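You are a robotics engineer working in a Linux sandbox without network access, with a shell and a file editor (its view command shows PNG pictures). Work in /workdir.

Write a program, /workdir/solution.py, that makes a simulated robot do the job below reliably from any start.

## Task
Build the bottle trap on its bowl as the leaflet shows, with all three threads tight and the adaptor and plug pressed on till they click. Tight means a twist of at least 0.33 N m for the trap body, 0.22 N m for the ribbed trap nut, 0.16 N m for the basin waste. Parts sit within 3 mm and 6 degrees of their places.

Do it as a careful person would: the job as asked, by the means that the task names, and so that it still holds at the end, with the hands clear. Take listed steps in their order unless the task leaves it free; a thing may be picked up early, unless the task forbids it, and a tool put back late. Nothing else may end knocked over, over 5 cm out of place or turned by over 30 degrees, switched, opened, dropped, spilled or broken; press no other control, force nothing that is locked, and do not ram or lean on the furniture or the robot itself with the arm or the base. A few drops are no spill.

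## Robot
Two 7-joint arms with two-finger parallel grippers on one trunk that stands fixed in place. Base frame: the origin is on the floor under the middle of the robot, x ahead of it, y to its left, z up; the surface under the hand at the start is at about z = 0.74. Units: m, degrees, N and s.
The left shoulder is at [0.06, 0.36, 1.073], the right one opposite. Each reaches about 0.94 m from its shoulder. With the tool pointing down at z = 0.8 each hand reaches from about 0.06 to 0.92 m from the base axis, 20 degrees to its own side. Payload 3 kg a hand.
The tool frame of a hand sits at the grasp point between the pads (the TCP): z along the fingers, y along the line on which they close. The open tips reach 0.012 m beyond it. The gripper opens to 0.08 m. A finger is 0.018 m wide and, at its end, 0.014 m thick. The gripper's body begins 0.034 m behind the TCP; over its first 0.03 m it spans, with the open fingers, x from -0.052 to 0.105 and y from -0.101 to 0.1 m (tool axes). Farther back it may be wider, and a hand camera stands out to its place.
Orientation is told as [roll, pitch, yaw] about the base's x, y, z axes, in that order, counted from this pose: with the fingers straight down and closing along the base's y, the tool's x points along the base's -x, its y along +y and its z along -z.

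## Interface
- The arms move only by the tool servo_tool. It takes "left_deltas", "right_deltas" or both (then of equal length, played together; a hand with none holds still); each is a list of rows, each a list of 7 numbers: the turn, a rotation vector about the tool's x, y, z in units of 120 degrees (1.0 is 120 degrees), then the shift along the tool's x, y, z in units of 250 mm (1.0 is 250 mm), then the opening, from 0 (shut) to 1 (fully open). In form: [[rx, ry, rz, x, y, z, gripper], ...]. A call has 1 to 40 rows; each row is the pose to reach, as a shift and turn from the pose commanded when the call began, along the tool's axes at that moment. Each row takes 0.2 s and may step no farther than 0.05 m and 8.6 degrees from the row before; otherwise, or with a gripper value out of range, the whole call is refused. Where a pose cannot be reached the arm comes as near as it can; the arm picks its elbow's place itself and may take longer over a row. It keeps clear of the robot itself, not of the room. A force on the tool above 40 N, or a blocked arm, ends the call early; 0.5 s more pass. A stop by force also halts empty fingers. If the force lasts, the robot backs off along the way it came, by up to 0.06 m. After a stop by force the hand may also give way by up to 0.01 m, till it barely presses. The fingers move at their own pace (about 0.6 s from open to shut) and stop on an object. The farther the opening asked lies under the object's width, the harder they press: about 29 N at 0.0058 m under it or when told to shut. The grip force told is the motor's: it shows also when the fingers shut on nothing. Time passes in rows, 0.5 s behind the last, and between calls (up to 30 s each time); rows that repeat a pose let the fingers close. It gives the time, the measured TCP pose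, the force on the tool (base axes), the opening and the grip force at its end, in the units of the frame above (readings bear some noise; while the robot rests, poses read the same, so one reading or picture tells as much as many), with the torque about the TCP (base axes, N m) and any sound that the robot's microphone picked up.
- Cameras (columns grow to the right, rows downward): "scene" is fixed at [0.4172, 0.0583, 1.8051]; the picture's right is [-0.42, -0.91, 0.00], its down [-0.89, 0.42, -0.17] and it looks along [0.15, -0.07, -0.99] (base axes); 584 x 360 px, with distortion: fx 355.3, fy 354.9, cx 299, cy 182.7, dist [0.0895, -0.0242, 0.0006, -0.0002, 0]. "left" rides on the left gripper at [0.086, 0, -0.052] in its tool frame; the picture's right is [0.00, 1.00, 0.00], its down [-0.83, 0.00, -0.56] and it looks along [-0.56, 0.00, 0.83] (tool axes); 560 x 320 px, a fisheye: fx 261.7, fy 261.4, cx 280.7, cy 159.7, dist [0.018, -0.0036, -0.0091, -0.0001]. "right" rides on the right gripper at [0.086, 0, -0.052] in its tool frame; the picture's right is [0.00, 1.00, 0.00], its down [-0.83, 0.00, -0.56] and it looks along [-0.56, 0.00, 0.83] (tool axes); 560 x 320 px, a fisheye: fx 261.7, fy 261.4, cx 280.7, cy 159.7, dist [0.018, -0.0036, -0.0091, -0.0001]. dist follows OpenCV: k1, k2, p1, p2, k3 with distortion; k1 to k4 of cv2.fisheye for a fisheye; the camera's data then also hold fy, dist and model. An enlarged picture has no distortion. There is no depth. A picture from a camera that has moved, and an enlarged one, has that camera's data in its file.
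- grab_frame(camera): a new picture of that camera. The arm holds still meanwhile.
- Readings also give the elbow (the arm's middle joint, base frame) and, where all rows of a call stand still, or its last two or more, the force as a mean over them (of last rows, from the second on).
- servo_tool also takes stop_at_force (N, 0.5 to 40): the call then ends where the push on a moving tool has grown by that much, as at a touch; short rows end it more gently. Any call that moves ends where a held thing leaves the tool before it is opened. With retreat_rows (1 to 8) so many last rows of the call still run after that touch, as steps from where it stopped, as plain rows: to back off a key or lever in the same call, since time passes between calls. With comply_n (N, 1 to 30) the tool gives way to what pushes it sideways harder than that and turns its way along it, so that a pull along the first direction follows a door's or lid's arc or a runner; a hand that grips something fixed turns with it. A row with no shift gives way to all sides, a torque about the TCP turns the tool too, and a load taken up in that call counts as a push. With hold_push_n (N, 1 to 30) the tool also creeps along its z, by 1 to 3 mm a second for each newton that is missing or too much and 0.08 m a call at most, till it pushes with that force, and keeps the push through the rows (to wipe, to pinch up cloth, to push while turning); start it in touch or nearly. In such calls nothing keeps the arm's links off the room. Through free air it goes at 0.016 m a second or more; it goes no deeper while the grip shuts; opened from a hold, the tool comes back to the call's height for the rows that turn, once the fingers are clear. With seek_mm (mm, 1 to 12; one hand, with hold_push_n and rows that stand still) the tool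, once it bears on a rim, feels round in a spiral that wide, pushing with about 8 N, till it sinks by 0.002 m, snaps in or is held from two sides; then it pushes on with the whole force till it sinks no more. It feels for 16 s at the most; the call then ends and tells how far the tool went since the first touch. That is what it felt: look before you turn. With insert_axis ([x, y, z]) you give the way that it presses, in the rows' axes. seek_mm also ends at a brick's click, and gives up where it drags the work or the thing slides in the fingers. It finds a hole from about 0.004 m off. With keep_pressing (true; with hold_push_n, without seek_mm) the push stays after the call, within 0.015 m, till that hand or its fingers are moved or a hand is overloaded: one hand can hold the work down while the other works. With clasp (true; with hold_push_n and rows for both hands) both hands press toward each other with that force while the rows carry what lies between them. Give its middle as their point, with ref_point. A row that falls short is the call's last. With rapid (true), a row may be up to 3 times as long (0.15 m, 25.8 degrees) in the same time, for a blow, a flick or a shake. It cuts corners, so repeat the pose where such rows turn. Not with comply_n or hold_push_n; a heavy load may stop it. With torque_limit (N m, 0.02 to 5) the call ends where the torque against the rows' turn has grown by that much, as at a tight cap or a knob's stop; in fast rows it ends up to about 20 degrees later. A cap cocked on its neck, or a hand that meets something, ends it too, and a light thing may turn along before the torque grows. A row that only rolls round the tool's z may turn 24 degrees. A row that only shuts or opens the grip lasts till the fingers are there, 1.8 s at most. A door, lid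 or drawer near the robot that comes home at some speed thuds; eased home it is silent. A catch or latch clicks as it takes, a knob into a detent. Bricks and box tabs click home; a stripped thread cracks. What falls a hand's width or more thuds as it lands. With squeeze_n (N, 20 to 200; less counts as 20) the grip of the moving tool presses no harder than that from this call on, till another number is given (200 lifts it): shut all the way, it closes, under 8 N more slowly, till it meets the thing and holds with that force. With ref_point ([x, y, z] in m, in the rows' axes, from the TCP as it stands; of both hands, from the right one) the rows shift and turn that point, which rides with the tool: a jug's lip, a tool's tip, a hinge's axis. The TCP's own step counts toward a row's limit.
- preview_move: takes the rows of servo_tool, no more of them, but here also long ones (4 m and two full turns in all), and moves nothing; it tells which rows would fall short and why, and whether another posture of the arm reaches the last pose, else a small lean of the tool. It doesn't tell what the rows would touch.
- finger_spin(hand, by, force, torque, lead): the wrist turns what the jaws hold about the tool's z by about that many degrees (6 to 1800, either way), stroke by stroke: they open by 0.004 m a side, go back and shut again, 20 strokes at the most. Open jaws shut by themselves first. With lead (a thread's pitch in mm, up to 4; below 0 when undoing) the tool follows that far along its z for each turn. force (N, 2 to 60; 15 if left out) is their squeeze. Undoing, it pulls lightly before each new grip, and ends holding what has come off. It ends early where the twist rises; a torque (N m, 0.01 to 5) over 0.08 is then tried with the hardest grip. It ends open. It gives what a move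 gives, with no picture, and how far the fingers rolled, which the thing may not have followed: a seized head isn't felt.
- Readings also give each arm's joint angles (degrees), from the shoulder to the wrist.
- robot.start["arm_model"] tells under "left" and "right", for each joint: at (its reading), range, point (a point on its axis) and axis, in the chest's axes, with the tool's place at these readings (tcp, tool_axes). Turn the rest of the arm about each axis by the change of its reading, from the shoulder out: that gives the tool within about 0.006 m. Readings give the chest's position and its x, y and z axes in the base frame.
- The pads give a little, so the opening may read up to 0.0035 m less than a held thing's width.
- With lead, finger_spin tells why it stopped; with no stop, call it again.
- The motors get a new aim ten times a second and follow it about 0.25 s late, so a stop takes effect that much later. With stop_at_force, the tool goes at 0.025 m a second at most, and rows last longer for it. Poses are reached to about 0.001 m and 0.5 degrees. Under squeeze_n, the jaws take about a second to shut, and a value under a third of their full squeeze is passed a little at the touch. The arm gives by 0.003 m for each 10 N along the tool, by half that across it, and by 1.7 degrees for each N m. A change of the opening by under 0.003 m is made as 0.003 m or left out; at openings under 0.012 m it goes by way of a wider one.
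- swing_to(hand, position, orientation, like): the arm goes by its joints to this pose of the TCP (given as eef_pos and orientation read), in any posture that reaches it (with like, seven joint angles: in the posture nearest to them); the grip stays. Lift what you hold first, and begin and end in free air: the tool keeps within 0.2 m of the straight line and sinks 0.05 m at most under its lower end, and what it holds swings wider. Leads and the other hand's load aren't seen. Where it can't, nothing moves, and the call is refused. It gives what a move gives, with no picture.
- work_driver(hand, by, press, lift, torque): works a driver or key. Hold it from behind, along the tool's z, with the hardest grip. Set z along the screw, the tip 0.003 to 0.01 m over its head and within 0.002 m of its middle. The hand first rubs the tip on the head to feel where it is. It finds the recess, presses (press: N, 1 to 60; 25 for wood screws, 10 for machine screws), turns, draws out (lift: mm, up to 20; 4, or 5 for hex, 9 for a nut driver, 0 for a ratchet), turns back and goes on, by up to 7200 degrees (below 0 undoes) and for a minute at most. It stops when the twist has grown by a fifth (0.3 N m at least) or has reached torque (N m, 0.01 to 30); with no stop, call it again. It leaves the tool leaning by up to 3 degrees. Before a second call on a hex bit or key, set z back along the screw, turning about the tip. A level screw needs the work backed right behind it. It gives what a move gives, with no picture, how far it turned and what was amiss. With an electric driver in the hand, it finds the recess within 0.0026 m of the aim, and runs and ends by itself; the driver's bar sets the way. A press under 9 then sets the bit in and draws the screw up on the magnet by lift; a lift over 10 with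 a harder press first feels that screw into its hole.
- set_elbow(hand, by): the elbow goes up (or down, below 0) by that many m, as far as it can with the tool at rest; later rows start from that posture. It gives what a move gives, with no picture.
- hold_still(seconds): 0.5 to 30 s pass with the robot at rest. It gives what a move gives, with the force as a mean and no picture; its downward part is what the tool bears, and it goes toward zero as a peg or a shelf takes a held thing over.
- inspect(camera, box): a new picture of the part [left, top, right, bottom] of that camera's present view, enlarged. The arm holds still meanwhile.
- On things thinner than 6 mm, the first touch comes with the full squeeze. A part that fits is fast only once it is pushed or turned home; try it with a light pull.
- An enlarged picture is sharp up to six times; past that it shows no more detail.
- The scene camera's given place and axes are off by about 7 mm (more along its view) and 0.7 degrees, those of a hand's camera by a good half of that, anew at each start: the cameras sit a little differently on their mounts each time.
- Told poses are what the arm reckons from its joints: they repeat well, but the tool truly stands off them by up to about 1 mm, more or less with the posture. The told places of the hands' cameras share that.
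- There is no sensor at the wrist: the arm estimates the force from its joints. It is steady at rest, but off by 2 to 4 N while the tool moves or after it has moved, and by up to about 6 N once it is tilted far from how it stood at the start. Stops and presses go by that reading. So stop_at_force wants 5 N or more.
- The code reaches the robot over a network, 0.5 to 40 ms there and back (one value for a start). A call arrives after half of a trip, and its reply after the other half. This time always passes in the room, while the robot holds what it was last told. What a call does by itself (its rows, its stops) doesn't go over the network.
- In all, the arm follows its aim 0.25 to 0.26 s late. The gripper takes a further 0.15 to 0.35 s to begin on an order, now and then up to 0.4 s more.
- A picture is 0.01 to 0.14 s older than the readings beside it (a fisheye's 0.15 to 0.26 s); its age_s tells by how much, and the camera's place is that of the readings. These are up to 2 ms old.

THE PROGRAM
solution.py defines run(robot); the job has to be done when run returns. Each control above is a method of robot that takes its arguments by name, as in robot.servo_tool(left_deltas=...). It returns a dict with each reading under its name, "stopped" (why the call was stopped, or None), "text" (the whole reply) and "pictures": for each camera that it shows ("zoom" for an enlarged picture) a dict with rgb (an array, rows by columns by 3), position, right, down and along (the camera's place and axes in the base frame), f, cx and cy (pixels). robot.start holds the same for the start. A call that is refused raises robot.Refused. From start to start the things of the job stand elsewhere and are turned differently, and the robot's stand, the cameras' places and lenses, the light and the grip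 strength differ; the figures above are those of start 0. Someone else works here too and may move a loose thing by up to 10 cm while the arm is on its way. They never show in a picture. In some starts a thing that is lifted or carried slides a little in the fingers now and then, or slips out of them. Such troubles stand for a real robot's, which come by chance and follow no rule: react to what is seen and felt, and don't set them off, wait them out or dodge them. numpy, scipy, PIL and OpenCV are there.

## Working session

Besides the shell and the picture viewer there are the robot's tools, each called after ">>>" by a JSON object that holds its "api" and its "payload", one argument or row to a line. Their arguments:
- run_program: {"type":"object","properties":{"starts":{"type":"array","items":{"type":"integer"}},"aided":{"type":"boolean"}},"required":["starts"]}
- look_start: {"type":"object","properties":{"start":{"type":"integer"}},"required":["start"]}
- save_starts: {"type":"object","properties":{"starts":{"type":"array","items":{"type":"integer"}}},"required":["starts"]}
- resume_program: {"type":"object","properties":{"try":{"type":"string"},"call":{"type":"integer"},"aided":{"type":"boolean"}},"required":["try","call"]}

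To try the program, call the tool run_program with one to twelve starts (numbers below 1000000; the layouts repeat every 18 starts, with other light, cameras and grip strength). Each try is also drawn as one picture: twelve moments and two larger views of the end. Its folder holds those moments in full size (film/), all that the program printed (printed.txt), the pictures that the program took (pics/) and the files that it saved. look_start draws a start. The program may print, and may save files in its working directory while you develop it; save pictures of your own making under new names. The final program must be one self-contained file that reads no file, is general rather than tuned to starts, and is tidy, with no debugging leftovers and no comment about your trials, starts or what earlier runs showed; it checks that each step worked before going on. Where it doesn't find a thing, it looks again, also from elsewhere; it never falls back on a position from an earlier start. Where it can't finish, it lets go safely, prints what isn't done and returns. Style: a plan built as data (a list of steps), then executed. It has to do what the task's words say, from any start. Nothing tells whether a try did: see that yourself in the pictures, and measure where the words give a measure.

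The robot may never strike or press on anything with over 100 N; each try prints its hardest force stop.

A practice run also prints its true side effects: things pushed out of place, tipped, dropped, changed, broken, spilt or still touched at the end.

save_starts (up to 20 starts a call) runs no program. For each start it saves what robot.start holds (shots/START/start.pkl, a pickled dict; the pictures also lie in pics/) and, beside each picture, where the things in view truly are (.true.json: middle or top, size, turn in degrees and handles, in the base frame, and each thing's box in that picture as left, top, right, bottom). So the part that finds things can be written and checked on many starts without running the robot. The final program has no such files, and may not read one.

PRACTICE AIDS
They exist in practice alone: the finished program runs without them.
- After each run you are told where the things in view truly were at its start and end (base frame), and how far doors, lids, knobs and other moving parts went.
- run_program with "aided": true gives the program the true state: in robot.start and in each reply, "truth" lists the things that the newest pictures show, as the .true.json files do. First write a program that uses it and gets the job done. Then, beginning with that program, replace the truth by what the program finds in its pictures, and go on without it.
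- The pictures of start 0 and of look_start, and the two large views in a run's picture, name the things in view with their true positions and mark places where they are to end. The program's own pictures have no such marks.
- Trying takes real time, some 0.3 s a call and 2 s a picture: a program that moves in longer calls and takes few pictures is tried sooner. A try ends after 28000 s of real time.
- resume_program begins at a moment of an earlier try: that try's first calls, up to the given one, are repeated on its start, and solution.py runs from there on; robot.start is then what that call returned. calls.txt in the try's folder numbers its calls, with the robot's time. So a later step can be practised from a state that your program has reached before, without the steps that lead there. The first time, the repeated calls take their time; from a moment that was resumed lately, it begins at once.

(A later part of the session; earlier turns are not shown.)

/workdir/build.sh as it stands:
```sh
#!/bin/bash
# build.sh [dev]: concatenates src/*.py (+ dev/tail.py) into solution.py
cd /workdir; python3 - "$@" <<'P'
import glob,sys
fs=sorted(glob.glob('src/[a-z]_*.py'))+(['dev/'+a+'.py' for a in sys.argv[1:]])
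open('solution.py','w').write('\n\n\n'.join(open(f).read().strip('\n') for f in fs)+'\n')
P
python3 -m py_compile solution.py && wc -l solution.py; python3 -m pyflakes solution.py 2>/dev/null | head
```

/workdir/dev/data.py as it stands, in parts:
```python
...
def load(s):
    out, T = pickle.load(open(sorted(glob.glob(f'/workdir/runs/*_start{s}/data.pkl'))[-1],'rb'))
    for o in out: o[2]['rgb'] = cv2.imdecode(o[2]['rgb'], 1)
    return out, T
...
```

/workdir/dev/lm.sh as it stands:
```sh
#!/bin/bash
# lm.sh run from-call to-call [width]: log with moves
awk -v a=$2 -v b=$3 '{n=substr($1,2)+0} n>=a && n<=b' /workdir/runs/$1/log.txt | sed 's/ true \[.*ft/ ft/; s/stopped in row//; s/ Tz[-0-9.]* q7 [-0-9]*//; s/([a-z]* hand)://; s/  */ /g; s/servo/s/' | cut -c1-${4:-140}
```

>>> {"api": "resume_program", "payload": {
  "try": "030_start25",
  "call": 85,
  "aided": true
}}

```text
start 25: the program ran to its end; ended at 244 s after 14 calls; force stops 0; side effects: none; picture: runs/034_start25/film.png
truly, at the start (base frame, m): bowl seal middle [0.623, 0.25, 0.763], turned -90.0 degrees; dip tube middle [0.817, -0.084, 0.776], turned -39.0 degrees; inlet pipe middle [0.696, 0.076, 0.796], turned -14.0 degrees; cone seal middle [0.623, -0.15, 0.763], turned -90.0 degrees; slip ring middle [0.793, 0.15, 0.763], turned -90.0 degrees; trap body middle [0.762, -0.33, 0.778], turned -99.0 degrees; ribbed trap nut middle [0.544, 0.046, 0.76], turned 178.0 degrees; waste adaptor middle [0.689, -0.287, 0.77], turned -180.0 degrees; basin waste middle [0.696, 0.287, 0.776], turned 175.0 degrees; click plug middle [0.618, 0.382, 0.769], turned -54.0 degrees; bottle trap board middle [0.698, 0.0, 0.759], turned -90.0 degrees; trap bowl middle [0.733, 0.0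, 0.778], turned -90.0 degrees
truly, at the end (base frame, m): bowl seal middle [0.734, 0.0, 0.794], turned 167.0 degrees; dip tube middle [0.817, -0.084, 0.776], turned -39.0 degrees; inlet pipe middle [0.696, 0.076, 0.796], turned -14.0 degrees; cone seal middle [0.623, -0.15, 0.763], turned -90.0 degrees; slip ring middle [0.793, 0.15, 0.763], turned -90.0 degrees; trap body middle [0.762, -0.33, 0.778], turned -99.0 degrees; ribbed trap nut middle [0.544, 0.046, 0.76], turned 178.0 degrees; waste adaptor middle [0.689, -0.287, 0.77], turned -180.0 degrees; basin waste middle [0.696, 0.287, 0.776], turned 175.0 degrees; click plug middle [0.618, 0.382, 0.769], turned -54.0 degrees; trap bowl middle [0.733, 0.0, 0.778], turned -90.0 degrees; bottle trap board middle [0.698, 0.0, 0.759], turned -90.0 degrees; bottle trap leaflet middle [0.992, 0.06, 0.873], turned -89.0 degrees; mosaic border board middle [0.657, 0.0, 0.55], turned -90.0 degrees
stopped early
```

```bash
cd /workdir; for r in $(ls runs | tail -2); do echo $r; dev/lm.sh $r 0 999 190; done
```

```text
033_start19
[175 0s] === 8 put the slip ring onto the inlet pipe (try 0) real 2s cpu 0s
[176 474s] . l s26 [ 360.3 561. 1147.3] [-0.3 0.1 29.9] w54.8 g0 F[-0.3 -0.7 -0.8] 
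[177 479s] . r s24 [626.4 -44.9 980.4] [ -0.2 0. -31.4] w47.6 g0 F[2.5 0.2 0.4] 
[178 479s] ov001_slip share 0.77 moved [-0.2 -1.6 25.9] err [ 0.4 -0. 0.6] tilt 19/19 ft [0.894, 0.915]
[179 486s] . r s24 [ 360.3 -560. 1150. ] [ 0. 0. -30.3] w47.6 g0 F[ 2.5 1.3 -0.4] 
[180 492s] . l s27 [633.1 -50.9 979.2] [ 0.2 -3.9 30. ] w54.8 g0 F[-0.2 1.5 -2.3] 
[181 493s] . l s2 [632.7 -51.5 955.1] [ 0.2 -3.9 30. ] w54.8 g0 F[ 0.6 1. -0.9] 
[182 498s] . l s19 [633. -51.9 910.2] [ 0.2 -3.9 30. ] w54.8 g0 F[-0.5 0.5 0.7] 
[183 499s] . l s2 [633. -51.9 910.4] [ 0.2 -3.9 30. ] w39.1 g17 F[-0.8 0.7 0.6] 
[184 500s] . l s3 [635.2 -50.7 915.2] [-0.2 14.8 30.1] w39.1 g18 F[-0.2 -0.3 -1.8] 
[185 502s] . l s8 [635.9 -50. 902.8] [-0.2 14.8 30. ] w39.1 g18 F[ 0.3 -0.6 -0.1] 
[186 504s] . l s2 [635.8 -50. 903. ] [-0.2 14.9 30. ] w56.3 g0 F[ 0.2 -0.8 -0.7] 
[187 505s] . l s5 [635.2 -49.8 953. ] [-0.2 14.8 30. ] w56.3 g0 F[ 0.5 0.5 -1.2] 
[188 508s] . l s11 [625.8 -52.9 981.4] [ 0.1 0.1 24.4] w56.3 g0 F[ 0. -0.4 -2. ] 
[189 508s] ov002_slip share 0.91 moved [-0.7 -0.9 -1. ] err [ 0.4 -0. -0.2] tilt 1/0 ft [0.877, 0.88]
[189 508s] done: err [ 0.4 -0. -0.2] tilt 0/0 ft [0.877, 0.88]
[189 508s] END real 69s cpu 3s
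034_start25
[62 0s] === 1 put the bowl seal onto the bowl (try 0) real 2s cpu 0s
[63 215s] . l s7 [728. 8.5 886.5] [ -0.2 -0.1 -58.2] w12.2 g0 F[-1.1 0.9 1.6] 
[64 215s] ov001_seal share 0.91 moved [ 0.1 -0.2 5. ] err [-0.4 0.4 -0.7] tilt 10/10 ft [0.791, 0.808]
[65 222s] . l s27 [ 360.3 560.8 1150.2] [-0.1 -0.1 29.7] w12.2 g0 F[-0.7 1.5 0.7] 
[66 228s] . r s28 [731.5 0.2 873.9] [ 1.1 4.7 -59.7] w79.9 g0 F[-0.5 -0.9 1.5] 
[67 229s] . r s2 [731.5 0.1 873.8] [ 1.1 4.7 -59.7] w71.9 g0 F[-0.5 -0.9 1.4] 
[68 230s] . r s2 [733.3 0.6 849.7] [ 1.1 4.7 -59.7] w71.9 g0 F[-0.5 -1.4 1.5] 
[69 234s] . r s19 [733. 0.2 804.4] [ 1.1 4.7 -59.7] w71.9 g0 F[ 0.5 -1.1 -0.1] 
[70 236s] . r s2 [732.9 0.2 804.5] [ 1.1 4.7 -59.7] w54.8 g6 F[ 0.5 -1.1 -0.1] 
[71 237s] . r s3 [734.5 -0.8 809.2] [ 0. 15.2 -59.7] w54.5 g4 F[ 0. -0.7 0.4] 
[72 239s] . r s8 [734.4 -0.9 799.4] [ 0. 15.2 -59.7] w54.8 g6 F[-0.3 -0.2 0.3] 
[73 240s] . r s2 [734.4 -1. 799.4] [ 0. 15.2 -59.7] w71.9 g0 F[-0.3 -0.2 0.4] 
[74 242s] . r s5 [734. -0.7 849.9] [ 0. 15.2 -59.7] w71.9 g0 F[-1.8 0.5 1. ] 
[75 244s] . r s8 [726.1 4.8 886.7] [ 0.2 0.2 -32. ] w71.9 g0 F[ 0.1 -0.8 0.4] 
[76 244s] ov002_seal share 0.86 moved [ 2. -1.3 -0.5] err [ 0.6 -0.8 -1.2] tilt 3/0 ft [0.792, 0.796]
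[76 244s] done: err [ 0.6 -0.8 -1.2] tilt 0/0 ft [0.792, 0.796]
[76 244s] END real 45s cpu 2s
```

```bash
cd /workdir && df -h . | tail -1; du -sh runs; python3 - <<'E'
import json
c=json.load(open('dev/cfg.json')); c['mishaps']=7; json.dump(c,open('dev/cfg.json','w'))
E
./build.sh tail
```

```text
/dev/vda        252G  2.4G   79G   3% /
995M	runs
1751 solution.py
```

>>> {"api": "run_program", "payload": {
  "starts": [198,199,201,202,203,204,205,207,208,209,210,211],
  "aided": true
}}

```text
start 198: the program ran to its end; ended at 912 s after 332 calls; force stops 0; side effects: none; picture: runs/035_start198/film.png
truly, at the start (base frame, m): bowl seal middle [0.573, 0.25, 0.763], turned -90.0 degrees; dip tube middle [0.592, -0.042, 0.776], turned -77.0 degrees; inlet pipe middle [0.672, 0.113, 0.796], turned -77.0 degrees; cone seal middle [0.573, -0.15, 0.763], turned -90.0 degrees; slip ring middle [0.743, 0.15, 0.763], turned -90.0 degrees; trap body middle [0.637, -0.354, 0.778], turned -26.0 degrees; ribbed trap nut middle [0.769, -0.125, 0.762], turned -84.0 degrees; waste adaptor middle [0.654, -0.247, 0.77], turned 133.0 degrees; basin waste middle [0.753, 0.272, 0.776], turned -96.0 degrees; click plug middle [0.551, 0.383, 0.769], turned 106.0 degrees; trap bowl middle [0.683, 0.0, 0.778], turned -90.0 degrees; bottle trap board middle [0.648, 0.0, 0.759], turned -90.0 degrees
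truly, at the end (base frame, m): bowl seal middle [0.683, 0.0, 0.794], turned -74.0 degrees; dip tube middle [0.683, 0.0, 0.796], turned -79.0 degrees; inlet pipe middle [0.683, 0.0, 0.864], turned -78.0 degrees; cone seal middle [0.683, 0.0, 0.874], turned -97.0 degrees; slip ring middle [0.683, 0.0, 0.878], turned -89.0 degrees; trap body middle [0.683, -0.014, 0.833], turned -90.0 degrees; ribbed trap nut middle [0.683, 0.0, 0.873], turned 87.0 degrees; waste adaptor middle [0.683, 0.0, 0.908], turned 131.0 degrees; basin waste middle [0.683, 0.0, 0.936], turned -92.0 degrees; click plug middle [0.683, 0.0, 0.953], turned 107.0 degrees
The bottle trap is built.

start 199: the program ran to its end; ended at 1165 s after 434 calls; force stops 0; side effects: none; picture: runs/035_start199/film.png
truly, at the start (base frame, m): bowl seal middle [0.523, 0.2, 0.763], turned -90.0 degrees; dip tube middle [0.492, -0.069, 0.776], turned -79.0 degrees; inlet pipe middle [0.572, 0.093, 0.796], turned -134.0 degrees; cone seal middle [0.523, -0.2, 0.763], turned -90.0 degrees; slip ring middle [0.693, 0.1, 0.763], turned -90.0 degrees; trap body middle [0.704, -0.328, 0.778], turned 29.0 degrees; ribbed trap nut middle [0.6, -0.152, 0.762], turned -174.0 degrees; waste adaptor middle [0.453, -0.276, 0.77], turned 93.0 degrees; basin waste middle [0.653, 0.178, 0.776], turned 174.0 degrees; click plug middle [0.563, 0.393, 0.757], turned -34.0 degrees; trap bowl middle [0.633, -0.05, 0.778], turned -90.0 degrees; bottle trap board middle [0.598, -0.05, 0.759], turned -90.0 degrees
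truly, at the end (base frame, m): bowl seal middle [0.633, -0.05, 0.794], turned -76.0 degrees; dip tube middle [0.633, -0.05, 0.796], turned -79.0 degrees; inlet pipe middle [0.634, -0.05, 0.864], turned -128.0 degrees; cone seal middle [0.634, -0.05, 0.874], turned -96.0 degrees; slip ring middle [0.634, -0.05, 0.878], turned -92.0 degrees; trap body middle [0.633, -0.064, 0.833], turned -91.0 degrees; ribbed trap nut middle [0.633, -0.05, 0.873], turned -128.0 degrees; waste adaptor middle [0.634, -0.05, 0.908], turned 91.0 degrees; basin waste middle [0.634, -0.05, 0.936], turned 166.0 degrees; click plug middle [0.634, -0.05, 0.953], turned -34.0 degrees
truly, parts that move: bench leaf turns from 0 (shut) to 90 (open) degrees: -0 at the start, -0 to -0 on the way, -0 at the end
While trying to put the trap nut onto the inlet pipe: the trap nut caught on its way down.
While trying to put the trap nut onto the inlet pipe: the trap nut caught on its way down.
While trying to put the trap nut onto the inlet pipe: the trap nut caught on its way down.
While trying to put the basin waste onto the adaptor: the basin waste slipped out of the fingers.
The bottle trap is built.

start 201: the program ran to its end; ended at 327 s after 118 calls; force stops 0; side effects: none; picture: runs/035_start201/film.png
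truly, at the start (base frame, m): bowl seal middle [0.423, 0.25, 0.763], turned -90.0 degrees; dip tube middle [0.742, 0.227, 0.764], turned 178.0 degrees; inlet pipe middle [0.473, -0.024, 0.796], turned 98.0 degrees; cone seal middle [0.423, -0.15, 0.763], turned -90.0 degrees; slip ring middle [0.593, 0.15, 0.763], turned -90.0 degrees; trap body middle [0.365, -0.301, 0.777], turned -22.0 degrees; ribbed trap nut middle [0.439, 0.072, 0.762], turned 99.0 degrees; waste adaptor middle [0.618, -0.257, 0.77], turned 87.0 degrees; basin waste middle [0.595, 0.363, 0.776], turned 53.0 degrees; click plug middle [0.424, 0.377, 0.769], turned -117.0 degrees; bottle trap leaflet middle [0.792, -0.026, 0.873], turned -88.0 degrees; trap bowl middle [0.533, 0.0, 0.778], turned -90.0 degrees; bottle trap board middle [0.498, 0.0, 0.759], turned -90.0 degrees
truly, at the end (base frame, m): bowl seal middle [0.534, 0.0, 0.794], turned -70.0 degrees; dip tube middle [0.532, 0.0, 0.796], turned -178.0 degrees; inlet pipe middle [0.51, -0.165, 0.796], turned 98.0 degrees; cone seal middle [0.423, -0.15, 0.763], turned -90.0 degrees; slip ring middle [0.593, 0.15, 0.763], turned -90.0 degrees; trap body middle [0.365, -0.301, 0.777], turned -22.0 degrees; ribbed trap nut middle [0.439, 0.072, 0.762], turned 99.0 degrees; waste adaptor middle [0.618, -0.257, 0.77], turned 87.0 degrees; basin waste middle [0.595, 0.363, 0.776], turned 53.0 degrees; click plug middle [0.424, 0.377, 0.769], turned -117.0 degrees
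While trying to put the trap body onto the dip tube: there is no way to take the trap body.
While trying to put the trap body onto the dip tube: there is no way to take the trap body.
While trying to put the trap body onto the dip tube: there is no way to take the trap body.
While trying to put the trap body onto the dip tube: there is no way to take the trap body.
While trying to put the trap body onto the dip tube: there is no way to take the trap body.
While trying to put the trap body onto the dip tube: there is no way to take the trap body.
Not done: put the trap body onto the dip tube.
Not done: screw the trap body tight.
Not done: put the inlet pipe onto the trap body.
Not done: put the cone seal onto the inlet pipe.
Not done: put the slip ring onto the inlet pipe.
Not done: put the trap nut onto the inlet pipe.
Not done: screw the trap nut tight.
Not done: put the adaptor onto the inlet pipe.
Not done: press the adaptor on till it clicks.
Not done: put the basin waste onto the adaptor.
Not done: screw the basin waste tight.
Not done: put the plug onto the basin waste.
Not done: press the plug on till it clicks.

start 202: the program ran to its end; ended at 514 s after 192 calls; force stops 0; side effects: none; picture: runs/035_start202/film.png
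truly, at the start (base frame, m): bowl seal middle [0.423, 0.2, 0.763], turned -90.0 degrees; dip tube middle [0.385, -0.021, 0.776], turned -88.0 degrees; inlet pipe middle [0.498, 0.043, 0.796], turned 136.0 degrees; cone seal middle [0.423, -0.2, 0.763], turned -90.0 degrees; slip ring middle [0.593, 0.1, 0.763], turned -90.0 degrees; trap body middle [0.558, -0.349, 0.778], turned 77.0 degrees; ribbed trap nut middle [0.658, -0.097, 0.758], turned 126.0 degrees; waste adaptor middle [0.391, -0.373, 0.77], turned 61.0 degrees; basin waste middle [0.515, 0.179, 0.776], turned -105.0 degrees; click plug middle [0.551, 0.312, 0.769], turned 38.0 degrees; trap bowl middle [0.533, -0.05, 0.778], turned -90.0 degrees; bottle trap board middle [0.498, -0.05, 0.759], turned -90.0 degrees; bottle trap leaflet middle [0.8, -0.05, 0.873], turned -90.0 degrees
truly, at the end (base frame, m): bowl seal middle [0.533, -0.05, 0.794], turned -94.0 degrees; dip tube middle [0.533, -0.051, 0.796], turned -92.0 degrees; inlet pipe middle [0.532, -0.05, 0.864], turned 134.0 degrees; cone seal middle [0.533, -0.05, 0.874], turned -88.0 degrees; slip ring middle [0.533, -0.05, 0.878], turned -90.0 degrees; trap body middle [0.533, -0.064, 0.834], turned -90.0 degrees; ribbed trap nut middle [0.658, -0.097, 0.758], turned 126.0 degrees; waste adaptor middle [0.391, -0.373, 0.77], turned 61.0 degrees; basin waste middle [0.515, 0.179, 0.776], turned -105.0 degrees; click plug middle [0.551, 0.312, 0.769], turned 38.0 degrees
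truly, parts that move: bench leaf turns from 0 (shut) to 90 (open) degrees: -0 at the start, -0 to -0 on the way, -0 at the end
While trying to put the trap nut onto the inlet pipe: there is no way to take the trap nut.
While trying to put the trap nut onto the inlet pipe: there is no way to take the trap nut.
While trying to put the trap nut onto the inlet pipe: there is no way to take the trap nut.
While trying to put the trap nut onto the inlet pipe: there is no way to take the trap nut.
While trying to put the trap nut onto the inlet pipe: there is no way to take the trap nut.
While trying to put the trap nut onto the inlet pipe: there is no way to take the trap nut.
Not done: put the trap nut onto the inlet pipe.
Not done: screw the trap nut tight.
Not done: put the adaptor onto the inlet pipe.
Not done: press the adaptor on till it clicks.
Not done: put the basin waste onto the adaptor.
Not done: screw the basin waste tight.
Not done: put the plug onto the basin waste.
Not done: press the plug on till it clicks.

start 203: the program ran to its end; ended at 491 s after 181 calls; force stops 0; side effects: none; picture: runs/035_start203/film.png
truly, at the start (base frame, m): bowl seal middle [0.573, 0.2, 0.763], turned -90.0 degrees; dip tube middle [0.52, -0.131, 0.776], turned -25.0 degrees; inlet pipe middle [0.682, 0.079, 0.796], turned -37.0 degrees; cone seal middle [0.573, -0.2, 0.763], turned -90.0 degrees; slip ring middle [0.743, 0.1, 0.763], turned -90.0 degrees; trap body middle [0.602, -0.393, 0.778], turned -29.0 degrees; ribbed trap nut middle [0.762, -0.112, 0.762], turned 65.0 degrees; waste adaptor middle [0.604, -0.295, 0.77], turned -170.0 degrees; basin waste middle [0.54, 0.319, 0.776], turned 9.0 degrees; click plug middle [0.779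, 0.217, 0.769], turned 149.0 degrees; trap bowl middle [0.683, -0.05, 0.778], turned -90.0 degrees; bottle trap board middle [0.648, -0.05, 0.759], turned -90.0 degrees; bottle trap leaflet middle [0.925, -0.069, 0.873], turned -92.0 degrees
truly, at the end (base frame, m): bowl seal middle [0.683, -0.05, 0.794], turned -94.0 degrees; dip tube middle [0.683, -0.05, 0.796], turned -25.0 degrees; inlet pipe middle [0.683, -0.05, 0.864], turned -37.0 degrees; cone seal middle [0.682, -0.051, 0.874], turned -86.0 degrees; slip ring middle [0.683, -0.05, 0.878], turned -89.0 degrees; trap body middle [0.683, -0.064, 0.834], turned -90.0 degrees; ribbed trap nut middle [0.762, -0.112, 0.762], turned 65.0 degrees; waste adaptor middle [0.604, -0.295, 0.77], turned -170.0 degrees; basin waste middle [0.54, 0.319, 0.776], turned 9.0 degrees; click plug middle [0.779, 0.217, 0.769], turned 149.0 degrees
While trying to put the trap nut onto the inlet pipe: there is no way to take the trap nut.
While trying to put the trap nut onto the inlet pipe: there is no way to take the trap nut.
While trying to put the trap nut onto the inlet pipe: there is no way to take the trap nut.
While trying to put the trap nut onto the inlet pipe: there is no way to take the trap nut.
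While trying to put the trap nut onto the inlet pipe: there is no way to take the trap nut.
While trying to put the trap nut onto the inlet pipe: there is no way to take the trap nut.
Not done: put the trap nut onto the inlet pipe.
Not done: screw the trap nut tight.
Not done: put the adaptor onto the inlet pipe.
Not done: press the adaptor on till it clicks.
Not done: put the basin waste onto the adaptor.
Not done: screw the basin waste tight.
Not done: put the plug onto the basin waste.
Not done: press the plug on till it clicks.

start 204: the program ran to its end; ended at 1621 s after 574 calls; force stops 0; side effects: none; picture: runs/035_start204/film.png
truly, at the start (base frame, m): bowl seal middle [0.473, 0.25, 0.763], turned -90.0 degrees; dip tube middle [0.652, 0.213, 0.776], turned 88.0 degrees; inlet pipe middle [0.524, 0.034, 0.796], turned -159.0 degrees; cone seal middle [0.473, -0.15, 0.763], turned -90.0 degrees; slip ring middle [0.643, 0.15, 0.763], turned -90.0 degrees; trap body middle [0.63, -0.32, 0.778], turned -26.0 degrees; ribbed trap nut middle [0.62, -0.195, 0.762], turned -16.0 degrees; waste adaptor middle [0.416, -0.225, 0.77], turned -115.0 degrees; basin waste middle [0.581, 0.402, 0.776], turned -110.0 degrees; click plug middle [0.486, 0.386, 0.769], turned -160.0 degrees; trap bowl middle [0.583, 0.0, 0.778], turned -90.0 degrees; bottle trap board middle [0.548, 0.0, 0.759], turned -90.0 degrees; bottle trap leaflet middle [0.83, -0.006, 0.873], turned -86.0 degrees
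truly, at the end (base frame, m): bowl seal middle [0.583, -0.001, 0.794], turned -91.0 degrees; dip tube middle [0.583, 0.0, 0.796], turned 73.0 degrees; inlet pipe middle [0.583, 0.0, 0.864], turned -19.0 degrees; cone seal middle [0.583, 0.0, 0.874], turned -91.0 degrees; slip ring middle [0.583, 0.0, 0.878], turned -90.0 degrees; trap body middle [0.583, -0.014, 0.834], turned -92.0 degrees; ribbed trap nut middle [0.583, 0.0, 0.873], turned 152.0 degrees; waste adaptor middle [0.583, 0.0, 0.908], turned -112.0 degrees; basin waste middle [0.583, 0.0, 0.936], turned -108.0 degrees; click plug middle [0.497, 0.375, 0.767], turned -135.0 degrees
While trying to put the inlet pipe onto the trap body: the inlet pipe slipped out of the fingers.
While trying to put the inlet pipe onto the trap body: the inlet pipe slipped out of the fingers.
While trying to put the plug onto the basin waste: the plug slipped out of the fingers.
While trying to put the plug onto the basin waste: the plug is not in sight.
While trying to put the plug onto the basin waste: the plug is not in sight.
While trying to put the plug onto the basin waste: the plug is not in sight.
MISHAP put the plug onto the basin waste the plug is not in sight
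stopped early

start 205: the program ran to its end; ended at 1043 s after 376 calls; force stops 0; side effects: none; picture: runs/035_start205/film.png
truly, at the start (base frame, m): bowl seal middle [0.623, 0.25, 0.763], turned -90.0 degrees; dip tube middle [0.817, -0.084, 0.776], turned -39.0 degrees; inlet pipe middle [0.696, 0.076, 0.796], turned -14.0 degrees; cone seal middle [0.623, -0.15, 0.763], turned -90.0 degrees; slip ring middle [0.793, 0.15, 0.763], turned -90.0 degrees; trap body middle [0.762, -0.33, 0.778], turned -99.0 degrees; ribbed trap nut middle [0.544, 0.046, 0.76], turned 178.0 degrees; waste adaptor middle [0.689, -0.287, 0.77], turned -180.0 degrees; basin waste middle [0.696, 0.287, 0.776], turned 175.0 degrees; click plug middle [0.618, 0.382, 0.769], turned -54.0 degrees; trap bowl middle [0.733, 0.0, 0.778], turned -90.0 degrees; bottle trap board middle [0.698, 0.0, 0.759], turned -90.0 degrees
truly, at the end (base frame, m): bowl seal middle [0.733, 0.0, 0.794], turned -67.0 degrees; dip tube middle [0.733, 0.0, 0.796], turned -40.0 degrees; inlet pipe middle [0.733, 0.0, 0.864], turned -14.0 degrees; cone seal middle [0.733, 0.0, 0.874], turned -97.0 degrees; slip ring middle [0.733, 0.0, 0.878], turned -94.0 degrees; trap body middle [0.733, -0.014, 0.833], turned -89.0 degrees; ribbed trap nut middle [0.733, 0.0, 0.873], turned -180.0 degrees; waste adaptor middle [0.733, 0.0, 0.908], turned 179.0 degrees; basin waste middle [0.733, 0.0, 0.936], turned 176.0 degrees; click plug middle [0.733, 0.0, 0.953], turned 21.0 degrees
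The bottle trap is built.

start 207: the program ran to its end; ended at 991 s after 343 calls; force stops 0; side effects: none; picture: runs/035_start207/film.png
truly, at the start (base frame, m): bowl seal middle [0.473, 0.2, 0.763], turned -90.0 degrees; dip tube middle [0.441, -0.13, 0.776], turned 39.0 degrees; inlet pipe middle [0.561, 0.079, 0.796], turned -26.0 degrees; cone seal middle [0.473, -0.2, 0.763], turned -90.0 degrees; slip ring middle [0.643, 0.1, 0.763], turned -90.0 degrees; trap body middle [0.601, -0.372, 0.778], turned -133.0 degrees; ribbed trap nut middle [0.432, 0.08, 0.762], turned -131.0 degrees; waste adaptor middle [0.471, -0.397, 0.77], turned 93.0 degrees; basin waste middle [0.641, 0.24, 0.776], turned 12.0 degrees; click plug middle [0.417, 0.279, 0.769], turned -169.0 degrees; trap bowl middle [0.583, -0.05, 0.778], turned -90.0 degrees; bottle trap board middle [0.548, -0.05, 0.759], turned -90.0 degrees; bottle trap leaflet middle [0.825, 0.057, 0.873], turned -87.0 degrees
truly, at the end (base frame, m): bowl seal middle [0.583, -0.05, 0.794], turned -114.0 degrees; dip tube middle [0.584, -0.05, 0.796], turned 38.0 degrees; inlet pipe middle [0.583, -0.051, 0.864], turned -24.0 degrees; cone seal middle [0.583, -0.05, 0.874], turned -99.0 degrees; slip ring middle [0.583, -0.05, 0.878], turned -92.0 degrees; trap body middle [0.583, -0.064, 0.833], turned -92.0 degrees; ribbed trap nut middle [0.583, -0.05, 0.873], turned 35.0 degrees; waste adaptor middle [0.583, -0.051, 0.908], turned 93.0 degrees; basin waste middle [0.583, -0.051, 0.936], turned 11.0 degrees; click plug middle [0.583, -0.051, 0.953], turned -168.0 degrees
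truly, parts that move: bench leaf turns from 0 (shut) to 90 (open) degrees: -0 at the start, -0 to -0 on the way, -0 at the end
The bottle trap is built.

start 208: the program ran to its end; ended at 997 s after 355 calls; force stops 0; side effects: none; picture: runs/035_start208/film.png
truly, at the start (base frame, m): bowl seal middle [0.523, 0.15, 0.763], turned -90.0 degrees; dip tube middle [0.488, -0.14, 0.776], turned -39.0 degrees; inlet pipe middle [0.578, -0.016, 0.796], turned 78.0 degrees; cone seal middle [0.523, -0.25, 0.763], turned -90.0 degrees; slip ring middle [0.693, 0.05, 0.763], turned -90.0 degrees; trap body middle [0.59, -0.389, 0.778], turned -79.0 degrees; ribbed trap nut middle [0.454, -0.247, 0.762], turned 149.0 degrees; waste adaptor middle [0.466, -0.359, 0.77], turned 46.0 degrees; basin waste middle [0.691, 0.132, 0.776], turned 63.0 degrees; click plug middle [0.695, 0.28, 0.769], turned 67.0 degrees; trap bowl middle [0.633, -0.1, 0.778], turned -90.0 degrees; bottle trap board middle [0.598, -0.1, 0.759], turned -90.0 degrees; bottle trap leaflet middle [0.897, -0.016, 0.873], turned -90.0 degrees
truly, at the end (base frame, m): bowl seal middle [0.634, -0.1, 0.794], turned -95.0 degrees; dip tube middle [0.633, -0.1, 0.796], turned -41.0 degrees; inlet pipe middle [0.633, -0.1, 0.864], turned 76.0 degrees; cone seal middle [0.633, -0.1, 0.874], turned -88.0 degrees; slip ring middle [0.633, -0.1, 0.878], turned -104.0 degrees; trap body middle [0.633, -0.114, 0.833], turned -91.0 degrees; ribbed trap nut middle [0.633, -0.1, 0.873], turned -42.0 degrees; waste adaptor middle [0.633, -0.1, 0.908], turned 46.0 degrees; basin waste middle [0.633, -0.1, 0.936], turned 63.0 degrees; click plug middle [0.633, -0.1, 0.953],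 turned 67.0 degrees
The bottle trap is built.

start 209: the program ran to its end; ended at 942 s after 343 calls; force stops 0; side effects: none; picture: runs/035_start209/film.png
truly, at the start (base frame, m): bowl seal middle [0.573, 0.15, 0.763], turned -90.0 degrees; dip tube middle [0.527, -0.138, 0.776], turned 48.0 degrees; inlet pipe middle [0.648, 0.005, 0.796], turned 7.0 degrees; cone seal middle [0.573, -0.25, 0.763], turned -90.0 degrees; slip ring middle [0.743, 0.05, 0.763], turned -90.0 degrees; trap body middle [0.57, -0.422, 0.778], turned -126.0 degrees; ribbed trap nut middle [0.795, -0.068, 0.762], turned -166.0 degrees; waste adaptor middle [0.702, -0.417, 0.77], turned 112.0 degrees; basin waste middle [0.745, 0.188, 0.776], turned 62.0 degrees; click plug middle [0.724, 0.285, 0.769], turned 59.0 degrees; trap bowl middle [0.683, -0.1, 0.778], turned -90.0 degrees; bottle trap board middle [0.648, -0.1, 0.759], turned -90.0 degrees
truly, at the end (base frame, m): bowl seal middle [0.683, -0.1, 0.794], turned -75.0 degrees; dip tube middle [0.683, -0.099, 0.796], turned 45.0 degrees; inlet pipe middle [0.684, -0.1, 0.864], turned 5.0 degrees; cone seal middle [0.684, -0.1, 0.874], turned -89.0 degrees; slip ring middle [0.683, -0.1, 0.878], turned -78.0 degrees; trap body middle [0.683, -0.114, 0.833], turned -90.0 degrees; ribbed trap nut middle [0.683, -0.1, 0.873], turned 1.0 degrees; waste adaptor middle [0.684, -0.1, 0.908], turned 112.0 degrees; basin waste middle [0.684, -0.1, 0.936], turned 10.0 degrees; click plug middle [0.684, -0.1, 0.953], turned 86.0 degrees
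truly, parts that move: bench leaf turns from 0 (shut) to 90 (open) degrees: -0 at the start, -0 to -0 on the way, -0 at the end
While trying to put the plug onto the basin waste: the plug slipped out of the fingers.
The bottle trap is built.

start 210: the program ran to its end; ended at 646 s after 280 calls; force stops 1, the hardest at 40 N; side effects: bt nut is still touched; picture: runs/035_start210/film.png
truly, at the start (base frame, m): bowl seal middle [0.573, 0.25, 0.763], turned -90.0 degrees; dip tube middle [0.761, -0.104, 0.776], turned 124.0 degrees; inlet pipe middle [0.673, 0.115, 0.796], turned 100.0 degrees; cone seal middle [0.573, -0.15, 0.763], turned -90.0 degrees; slip ring middle [0.743, 0.15, 0.763], turned -90.0 degrees; trap body middle [0.706, -0.302, 0.778], turned -65.0 degrees; ribbed trap nut middle [0.808, 0.121, 0.758], turned 88.0 degrees; waste adaptor middle [0.508, -0.297, 0.77], turned 79.0 degrees; basin waste middle [0.726, 0.382, 0.776], turned 12.0 degrees; click plug middle [0.737, 0.272, 0.769], turned 119.0 degrees; trap bowl middle [0.683, 0.0, 0.778], turned -90.0 degrees; bottle trap board middle [0.648, 0.0, 0.759], turned -90.0 degrees
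truly, at the end (base frame, m): bowl seal middle [0.683, -0.001, 0.794], turned -114.0 degrees; dip tube middle [0.683, 0.0, 0.796], turned 123.0 degrees; inlet pipe middle [0.684, 0.0, 0.864], turned 100.0 degrees; cone seal middle [0.684, 0.0, 0.874], turned -87.0 degrees; slip ring middle [0.683, 0.0, 0.878], turned -15.0 degrees; trap body middle [0.683, -0.014, 0.834], turned -92.0 degrees; ribbed trap nut middle [0.686, 0.002, 0.931], turned 113.0 degrees; waste adaptor middle [0.508, -0.297, 0.77], turned 79.0 degrees; basin waste middle [0.726, 0.382, 0.776], turned 12.0 degrees; click plug middle [0.737, 0.272, 0.769], turned 120.0 degrees; trap bowl middle [0.683, 0.0, 0.778], turned -92.0 degrees; bottle trap board middle [0.648, 0.0, 0.759], turned -90.0 degrees; bottle trap leaflet middle [0.95, 0.0, 0.873], turned -90.0 degrees; setting grid middle [0.607, 0.0, 0.559], turned -90.0 degrees; mosaic border board middle [0.607, 0.0, 0.55], turned -90.0 degrees
While trying to put the bowl seal onto the bowl: the bowl seal slipped out of the fingers.
While trying to put the bowl seal onto the bowl: the fingers met something on their way to the bowl seal.
While trying to put the cone seal onto the inlet pipe: the cone seal slipped out of the fingers.
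While trying to put the slip ring onto the inlet pipe: the slip ring slipped out of the fingers.
While trying to put the trap nut onto the inlet pipe: the trap nut caught on its way down.
While trying to put the trap nut onto the inlet pipe: the trap nut caught on its way down.
MISHAP put the trap nut onto the inlet pipe the trap nut caught on its way down
stopped early

start 211: the program ran to its end; ended at 1064 s after 351 calls; force stops 0; side effects: none; picture: runs/035_start211/film.png
truly, at the start (base frame, m): bowl seal middle [0.423, 0.15, 0.763], turned -90.0 degrees; dip tube middle [0.58, -0.171, 0.776], turned -158.0 degrees; inlet pipe middle [0.473, 0.058, 0.796], turned -23.0 degrees; cone seal middle [0.423, -0.25, 0.763], turned -90.0 degrees; slip ring middle [0.593, 0.05, 0.763], turned -90.0 degrees; trap body middle [0.469, -0.424, 0.778], turned 147.0 degrees; ribbed trap nut middle [0.415, -0.149, 0.762], turned -102.0 degrees; waste adaptor middle [0.602, -0.329, 0.77], turned 78.0 degrees; basin waste middle [0.596, 0.239, 0.776], turned 85.0 degrees; click plug middle [0.539, 0.136, 0.769], turned 144.0 degrees; bottle trap leaflet middle [0.764, -0.207, 0.873], turned -88.0 degrees; trap bowl middle [0.533, -0.1, 0.778], turned -90.0 degrees; bottle trap board middle [0.498, -0.1, 0.759], turned -90.0 degrees
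truly, at the end (base frame, m): bowl seal middle [0.533, -0.1, 0.794], turned -92.0 degrees; dip tube middle [0.534, -0.101, 0.796], turned -159.0 degrees; inlet pipe middle [0.533, -0.101, 0.864], turned -24.0 degrees; cone seal middle [0.533, -0.101, 0.874], turned -88.0 degrees; slip ring middle [0.533, -0.101, 0.878], turned -90.0 degrees; trap body middle [0.533, -0.114, 0.833], turned -91.0 degrees; ribbed trap nut middle [0.533, -0.1, 0.873], turned 67.0 degrees; waste adaptor middle [0.533, -0.101, 0.908], turned 77.0 degrees; basin waste middle [0.533, -0.101, 0.936], turned 84.0 degrees; click plug middle [0.533, -0.101, 0.953], turned 143.0 degrees
The bottle trap is built.
```

```bash
cd /workdir; for r in runs/035*; do echo $r $(tail -1 $r/log.txt); grep -h "MISHAP\|REFUSED\|Error" $r/log.txt | cut -c1-150; done
```

```text
runs/035_start198 [332 912s] END real 2401s cpu 83s
runs/035_start199 [434 1165s] END real 3120s cpu 99s
[229 577s] MISHAP the trap nut caught on its way down
[243 597s] MISHAP the trap nut caught on its way down
[257 617s] MISHAP the trap nut caught on its way down
[332 850s] MISHAP the basin waste slipped out of the fingers
runs/035_start201 [118 327s] END real 670s cpu 64s
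[117 316s] MISHAP there is no way to take the trap body
[117 316s] MISHAP there is no way to take the trap body
[117 316s] MISHAP there is no way to take the trap body
[117 316s] MISHAP there is no way to take the trap body
[117 316s] MISHAP there is no way to take the trap body
[117 316s] MISHAP there is no way to take the trap body
runs/035_start202 [192 514s] END real 1021s cpu 72s
[191 504s] MISHAP there is no way to take the trap nut
[191 504s] MISHAP there is no way to take the trap nut
[191 504s] MISHAP there is no way to take the trap nut
[191 504s] MISHAP there is no way to take the trap nut
[191 504s] MISHAP there is no way to take the trap nut
[191 504s] MISHAP there is no way to take the trap nut
runs/035_start203 [181 491s] END real 1054s cpu 62s
[180 480s] MISHAP there is no way to take the trap nut
[180 480s] MISHAP there is no way to take the trap nut
[180 480s] MISHAP there is no way to take the trap nut
[180 480s] MISHAP there is no way to take the trap nut
[180 480s] MISHAP there is no way to take the trap nut
[180 480s] MISHAP there is no way to take the trap nut
runs/035_start204 [574 1621s] END real 3524s cpu 232s
[188 562s] MISHAP the inlet pipe slipped out of the fingers
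[203 598s] MISHAP the inlet pipe slipped out of the fingers
[391 1155s] MISHAP the plug slipped out of the fingers
[436 1264s] MISHAP the plug is not in sight
[482 1385s] MISHAP the plug is not in sight
[528 1505s] MISHAP the plug is not in sight
[574 1621s] MISHAP the plug is not in sight
runs/035_start205 [376 1044s] END real 2706s cpu 101s
runs/035_start207 [343 990s] END real 2442s cpu 81s
runs/035_start208 [355 997s] END real 2616s cpu 88s
runs/035_start209 [343 942s] END real 2234s cpu 85s
[312 873s] MISHAP the plug slipped out of the fingers
runs/035_start210 [280 646s] END real 1444s cpu 72s
[64 150s] MISHAP the bowl seal slipped out of the fingers
[76 173s] MISHAP the fingers met something on their way to the bowl seal
[177 461s] MISHAP the cone seal slipped out of the fingers
[208 531s] MISHAP the slip ring slipped out of the fingers
[252 608s] MISHAP the trap nut caught on its way down
[266 627s] MISHAP the trap nut caught on its way down
[280 646s] MISHAP the trap nut caught on its way down
runs/035_start211 [351 1064s] END real 2593s cpu 86s
```

```bash
cd /workdir && dev/lm.sh 035_start199 205 275 150
```

```text
[205 538s] . l s2 [635.3 -50.3 899.8] [ 0.1 -0.3 -0.3] w54.7 g0 F[1.1 1.3 2.1] 
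[206 539s] . l s4 [635. -50. 935.6] [ 0.1 -0.3 -0.3] w54.7 g0 F[ 0.3 0.8 -0.8] 
[207 541s] . l s7 [625. -49.5 980.5] [ 0.1 -0.1 -5.3] w54.7 g0 F[ 0.8 -0.2 -0.9] 
[208 541s] ov062_slip share 0.84 moved [-0.9 -0.4 0.9] err [ 0.6 -0.7 1.7] tilt 1/0 ft [0.877, 0.88]
[208 541s] done: err [ 0.6 -0.7 1.7] tilt 0/0 ft [0.877, 0.88]
[208 541s] === 9 put the trap nut onto the inlet pipe (try 0) real 1086s cpu 63s
[208 541s] choose nut ('left', -15, 0, [-0.26, 0.97, 0.0])
[209 545s] . l s10 [ 598.6 -152.5 841.8] [ 0. -15.2 15.2] w54.7 g0 F[0.8 1.1 0.4] 
[210 546s] . l s2 [ 598.6 -152.4 841. ] [ 0. -15.2 15.2] w64.8 g0 F[0.7 1. 0.7] 
[211 546s] ov063_nut share 0.87 moved [ 1.5 -0.7 1.3] err [ 0.5 -0.4 0.6] tilt 0/0 ft [0.752, 0.772]
[212 548s] . l s2 [ 598.9 -152.8 815.4] [ 0. -15.2 15.1] w64.8 g0 F[1.7 2.1 0.3] 
[213 552s] . l s19 [ 599.1 -152.6 770. ] [ 0.1 -15.2 15.2] w64.8 g0 F[1.9 0.9 0.6] 
[214 553s] . l s3 [ 599.5 -152.8 770.4] [ -0.2 -15. 14.8] w48.3 g40 F[ 1.3 0.8 -0.5] 
[215 555s] . l s4 [ 599.1 -152.6 800.1] [ -0.2 -15. 14.8] w48.3 g40 F[ 1.5 0.3 -1.7] 
[216 558s] . l s11 [633.8 -50.4 963.2] [ 0. -14.8 14.7] w47.9 g39 F[ 1.6 0.7 -0.4] 
[217 558s] ov064_nut share 0.57 moved [0.5 0. 2.9] err [-1.8 -1.1 2.1] tilt 1/1 ft [0.945, 0.966]
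[217 558s] ov065_nut share 0.24 moved [0.1 0.1 0.4] err [-2.1 -0.9 -0.5] tilt 0/1 ft [0.945, 0.966]
[217 558s] ov066_pipe share 0.61 moved [0.6 0.2 2.4] err [ 2. -0. -0.] tilt 0/0 ft [0.82, 0.908]
[218 560s] . l s4 [632.8 -50.5 930.3] [ -0.7 -14.9 14.8] w47.9 g39 F[ 1.6 1.3 -0.8] 
[219 562s] . l s21 [633.6 -50.7 909.2] [ -0.7 -14.9 14.8] w47.9 g40 F[1.3 0.3 2.3] 9 TOUCH
[220 563s] . l s13 [633.6 -50.9 909.1] [ -0.7 -14.9 14.8] w47.9 g39 F[1.6 0.7 1.6] 3 TOUCH
[221 565s] . l s4 [631.9 -50.5 912.9] [ -0.7 -14.9 14.8] w47.9 g39 F[ 1.7 1. -0.1] 
[222 567s] . l s15 [632.1 -50.5 894.1] [ -0.7 -14.9 14.8] w47.9 g40 F[0. 0.9 1.8] 9 TOUCH
[223 568s] . l s4 [635.2 -49.6 897.8] [ -0.7 -14.9 14.8] w47.9 g39 F[-0.4 0.6 -0.6] 
[224 570s] . l s10 [634.7 -50.2 894.4] [ -0.7 -14.9 14.8] w47.9 g39 F[1.1 0.8 0.2] 4 TOUCH
[225 571s] . l s4 [634.1 -51.5 898.6] [ -0.7 -14.9 14.8] w47.9 g39 F[ 1.3 1.2 -1. ] 
[226 572s] . l s10 [633.5 -51.4 893.9] [ -0.7 -14.9 14.8] w47.9 g39 F[0.9 1.1 0.9] 4 TOUCH
[227 574s] . l s4 [633.1 -48.7 898. ] [ -0.7 -14.9 14.8] w47.9 g39 F[ 1.1 0.4 -0.7] 
[228 575s] . l s10 [633.1 -49.5 893.1] [ -0.9 -14.9 14.8] w47.9 g39 F[1.3 0.5 1.1] 6 TOUCH
[229 577s] . l s4 [633.1 -48.7 923.3] [ -0.9 -14.9 14.8] w47.9 g39 F[ 1.3 0.2 -1. ] 
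[229 577s] MISHAP the trap nut caught on its way down
[229 577s] === 9 put the trap nut onto the inlet pipe (try 1) real 1210s cpu 65s
[230 579s] . l s5 [633.7 -50.1 960.3] [ -0.9 -14.9 14.8] w47.9 g39 F[ 1.6 0.4 -0.6] 
[231 579s] ov067_nut share 0.57 moved [ 2.6 0. -1. ] err [ 1.8 -0.7 1.2] tilt 1/1 ft [0.942, 0.963]
[231 579s] ov068_nut share 0.46 moved [-0. -0.1 -0.2] err [-0.7 -0.9 2. ] tilt 1/1 ft [0.942, 0.963]
[231 579s] ov069_pipe share 0.41 moved [4.3 1.4 2.3] err [ 5.3 1.5 -0.1] tilt 0/4 ft [0.819, 0.91]
[232 580s] . l s3 [636. -48.8 931.4] [ -0.2 -14.8 14.6] w47.9 g39 F[0.7 1.2 1.7] 
[233 583s] . l s21 [635.5 -49.5 909. ] [ -0.2 -14.7 14.7] w47.9 g39 F[1.9 1.6 0.3] 11 TOUCH
[234 584s] . l s13 [635.8 -48.9 909.1] [ -0.2 -14.8 14.7] w47.9 g39 F[1.6 1.2 0.8] 3 TOUCH
[235 586s] . l s4 [634.5 -49.5 912.7] [ -0.2 -14.8 14.7] w47.9 g39 F[ 2.4 1.5 -0.3] 
[236 588s] . l s14 [634.3 -50.5 897.2] [ -0.2 -14.8 14.7] w47.9 g39 F[ 1.3 -0.4 0. ] 8 TOUCH
[237 589s] . l s4 [636.9 -48.5 901.2] [ -0.2 -14.8 14.7] w47.9 g39 F[ 0.4 0. -1.3] 
[238 590s] . l s10 [636.9 -48.7 897.7] [ -0.2 -14.7 14.7] w47.9 g39 F[ 0.6 -0.3 0.2] 4 TOUCH
[239 592s] . l s4 [636. -50.5 901.9] [ -0.2 -14.8 14.7] w47.9 g39 F[ 1.2 0.4 -1.5] 
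[240 593s] . l s11 [635.6 -50.8 897. ] [ -0.1 -14.7 14.7] w47.9 g38 F[ 0.6 -0.3 0.5] 4 TOUCH
[241 594s] . l s4 [634.7 -47.7 901.2] [ -0.2 -14.8 14.7] w47.9 g39 F[ 1.4 -1.3 -0.8] 
[242 596s] . l s10 [634.8 -48.3 896.4] [ -0.2 -14.8 14.7] w47.9 g39 F[ 0.4 -0.6 0.4] 4 TOUCH
[243 597s] . l s4 [635.2 -47.3 925.5] [ -0.1 -14.7 14.7] w47.9 g39 F[ 1.5 -0.3 -1.2] 
[243 597s] MISHAP the trap nut caught on its way down
[243 597s] === 9 put the trap nut onto the inlet pipe (try 2) real 1314s cpu 67s
[244 599s] . l s5 [635.8 -49.1 961.3] [ -0.2 -14.8 14.7] w47.9 g39 F[ 1.5 0.4 -0.5] 
[245 599s] ov070_nut share 0.54 moved [-0.9 -0.4 0.1] err [ 1.3 -0.8 1.2] tilt 3/3 ft [0.942, 0.965]
[245 599s] ov071_nut share 0.43 moved [-0.1 -0.2 -0.1] err [ 1.9 -0.8 1. ] tilt 1/3 ft [0.942, 0.965]
[245 599s] ov072_pipe share 0.46 moved [-1. -0.2 2.4] err [ 4.6 1.3 -0. ] tilt 0/4 ft [0.819, 0.91]
[246 601s] . l s4 [635.6 -49.4 931.1] [ 0.3 -17.1 14.7] w47.9 g39 F[1. 0. 1.1] 
[247 604s] . l s21 [634.8 -50. 896.9] [ 0.3 -17.1 14.7] w47.9 g39 F[ 1.4 0.1 -0.3] 15 TOUCH
[248 606s] . l s9 [635.6 -50.1 896.3] [ 0.3 -17.1 14.7] w47.9 g38 F[0.9 0.1 0.2] 3 TOUCH
[249 607s] . l s4 [634.1 -49.7 900.4] [ 0.3 -17.1 14.7] w47.9 g39 F[ 0.8 0.3 -1.5] 
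[250 608s] . l s10 [634.1 -50.1 895.8] [ 0.3 -17.1 14.7] w47.9 g38 F[1.4 0.4 0.5] 4 TOUCH
[251 609s] . l s4 [636.8 -48.9 899.7] [ 0.3 -17.1 14.7] w47.9 g39 F[ 0.5 0. -1.4] 
[252 611s] . l s10 [636.7 -48.9 896.6] [ 0.3 -17. 14.7] w47.9 g39 F[0.9 0. 0.2] 4 TOUCH
[253 612s] . l s4 [635.3 -51. 899.9] [ 0.3 -17.1 14.7] w47.9 g39 F[ 2. 0.6 -1.4] 
[254 613s] . l s10 [635.7 -51.1 896.3] [ 0.3 -17.1 14.7] w47.9 g39 F[1.8 0. 0.2] 3 TOUCH
[255 614s] . l s4 [635.2 -47.7 899.8] [ 0.3 -17.1 14.7] w47.9 g39 F[ 1.8 -1.1 -1.1] 
[256 616s] . l s10 [635.6 -48.4 896.2] [ 0.2 -17.1 14.7] w47.9 g40 F[ 0.9 -0.7 1.7] 4 TOUCH
[257 617s] . l s4 [635.5 -47.3 925.5] [ 0.3 -17.1 14.7] w47.9 g39 F[ 1.7 -0.5 -1.1] 
[257 617s] MISHAP the trap nut caught on its way down
[257 617s] === 9 put the trap nut onto the inlet pipe (try 3) real 1415s cpu 68s
[258 624s] . l s31 [640.1 -46. 962. ] [ 0.6 -17.3 -105.9] w47.9 g39 F[-0.3 0.5 0. ] 
[259 624s] ov073_nut share 0.62 moved [0.5 1.1 0.3] err [-0. 0.3 1.4] tilt 2/3 ft [0.943, 0.966]
[259 624s] ov074_nut share 0.64 moved [0.1 0.2 0.1] err [-0.4 -0.6 1.2] tilt 2/3 ft [0.943, 0.966]
[259 624s] ov075_pipe share 0.42 moved [-2.8 -1.1 2.3] err [ 3. 0.2 -0.1] tilt 0/4 ft [0.819, 0.91]
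[260 626s] . l s4 [637.5 -45.7 930.9] [ 0.3 -18.7 -105.8] w47.9 g39 F[ 0. 1. -0.1] 
[261 631s] . l s21 [636.2 -46.1 887. ] [ 0.2 -18.8 -105.8] w47.9 g38 F[0. 0.3 0.9] 20 TOUCH
[262 632s] . l s2 [637.6 -45.6 887.1] [ 0.3 -18.8 -105.8] w63.9 g0 F[0.3 0.9 0.1] 
[263 634s] . l s5 [637.2 -45.9 935. ] [ 0.3 -18.8 -105.8] w63.9 g0 F[ 0.5 0.4 -0.5] 
[264 636s] . l s11 [631.7 -40.7 976. ] [ -0.2 0. -65.4] w63.9 g0 F[ 0.9 0.3 -0.2] 
[265 636s] ov076_nut share 0.60 moved [-2.5 -1.4 -1.3] err [ 0.6 -1.4 -2. ] tilt 1/0 ft [0.869, 0.889]
[265 636s] done: err [ 0.6 -1.4 -2. ] tilt 0/0 ft [0.869, 0.889]
[265 636s] === 10 screw the trap nut tight (try 0) real 1475s cpu 70s
[266 643s] . l s26 [ 358.5 558.8 1150.6] [ 0.1 -0.1 30.1] w63.9 g0 F[ 1.2 -0.2 0.2] 
[267 648s] . r s24 [632.8 -51.4 956.3] [ 0. 0.1 -30.1] w55.9 g0 F[0.1 0.4 1.3] 
[268 650s] . r s7 [625.4 -46.7 975.2] [ 0. 0.1 -31.4] w55.9 g0 F[-1.1 0.1 1. ] 
[269 650s] ov077_nut share 0.61 moved [-0.8 1.3 -0.3] err [ 0.3 -0.6 -2.3] tilt 4/0 ft [0.869, 0.889]
[270 652s] . r s2 [625.5 -46.8 975.1] [ 0. 0.1 -31.8] w64.9 g0 F[-1.3 -0.5 0.9] 
[271 654s] . r s3 [633.3 -51.1 930.5] [ -0.1 0.1 -30. ] w64.9 g0 F[-0.4 -0.4 0.8] 
[272 658s] . r s19 [633.1 -50.5 885.5] [ -0.1 0.1 -30. ] w64.9 g0 F[-0.8 -0.5 1.1] 
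[273 733s] . r finge0 [632. -49.8 880.6] [-0.4 0.8 9.3] w73.3 g0 F[-0.9 0.9 2.1] fingers rolled: 896.0 | strokes: 7 | stopped: the twist at the wrist 
[274 734s] . r s2 [631.9 -49.5 880.7] [-0.4 0.8 12.3] w73.3 g0 F[-0.9 -0.6 2.8] 
[275 735s] . r s5 [632.1 -50.1 930.2] [-0.4 0.8 12.3] w73.3 g0 F[-2. 2.9 2.6] 
```

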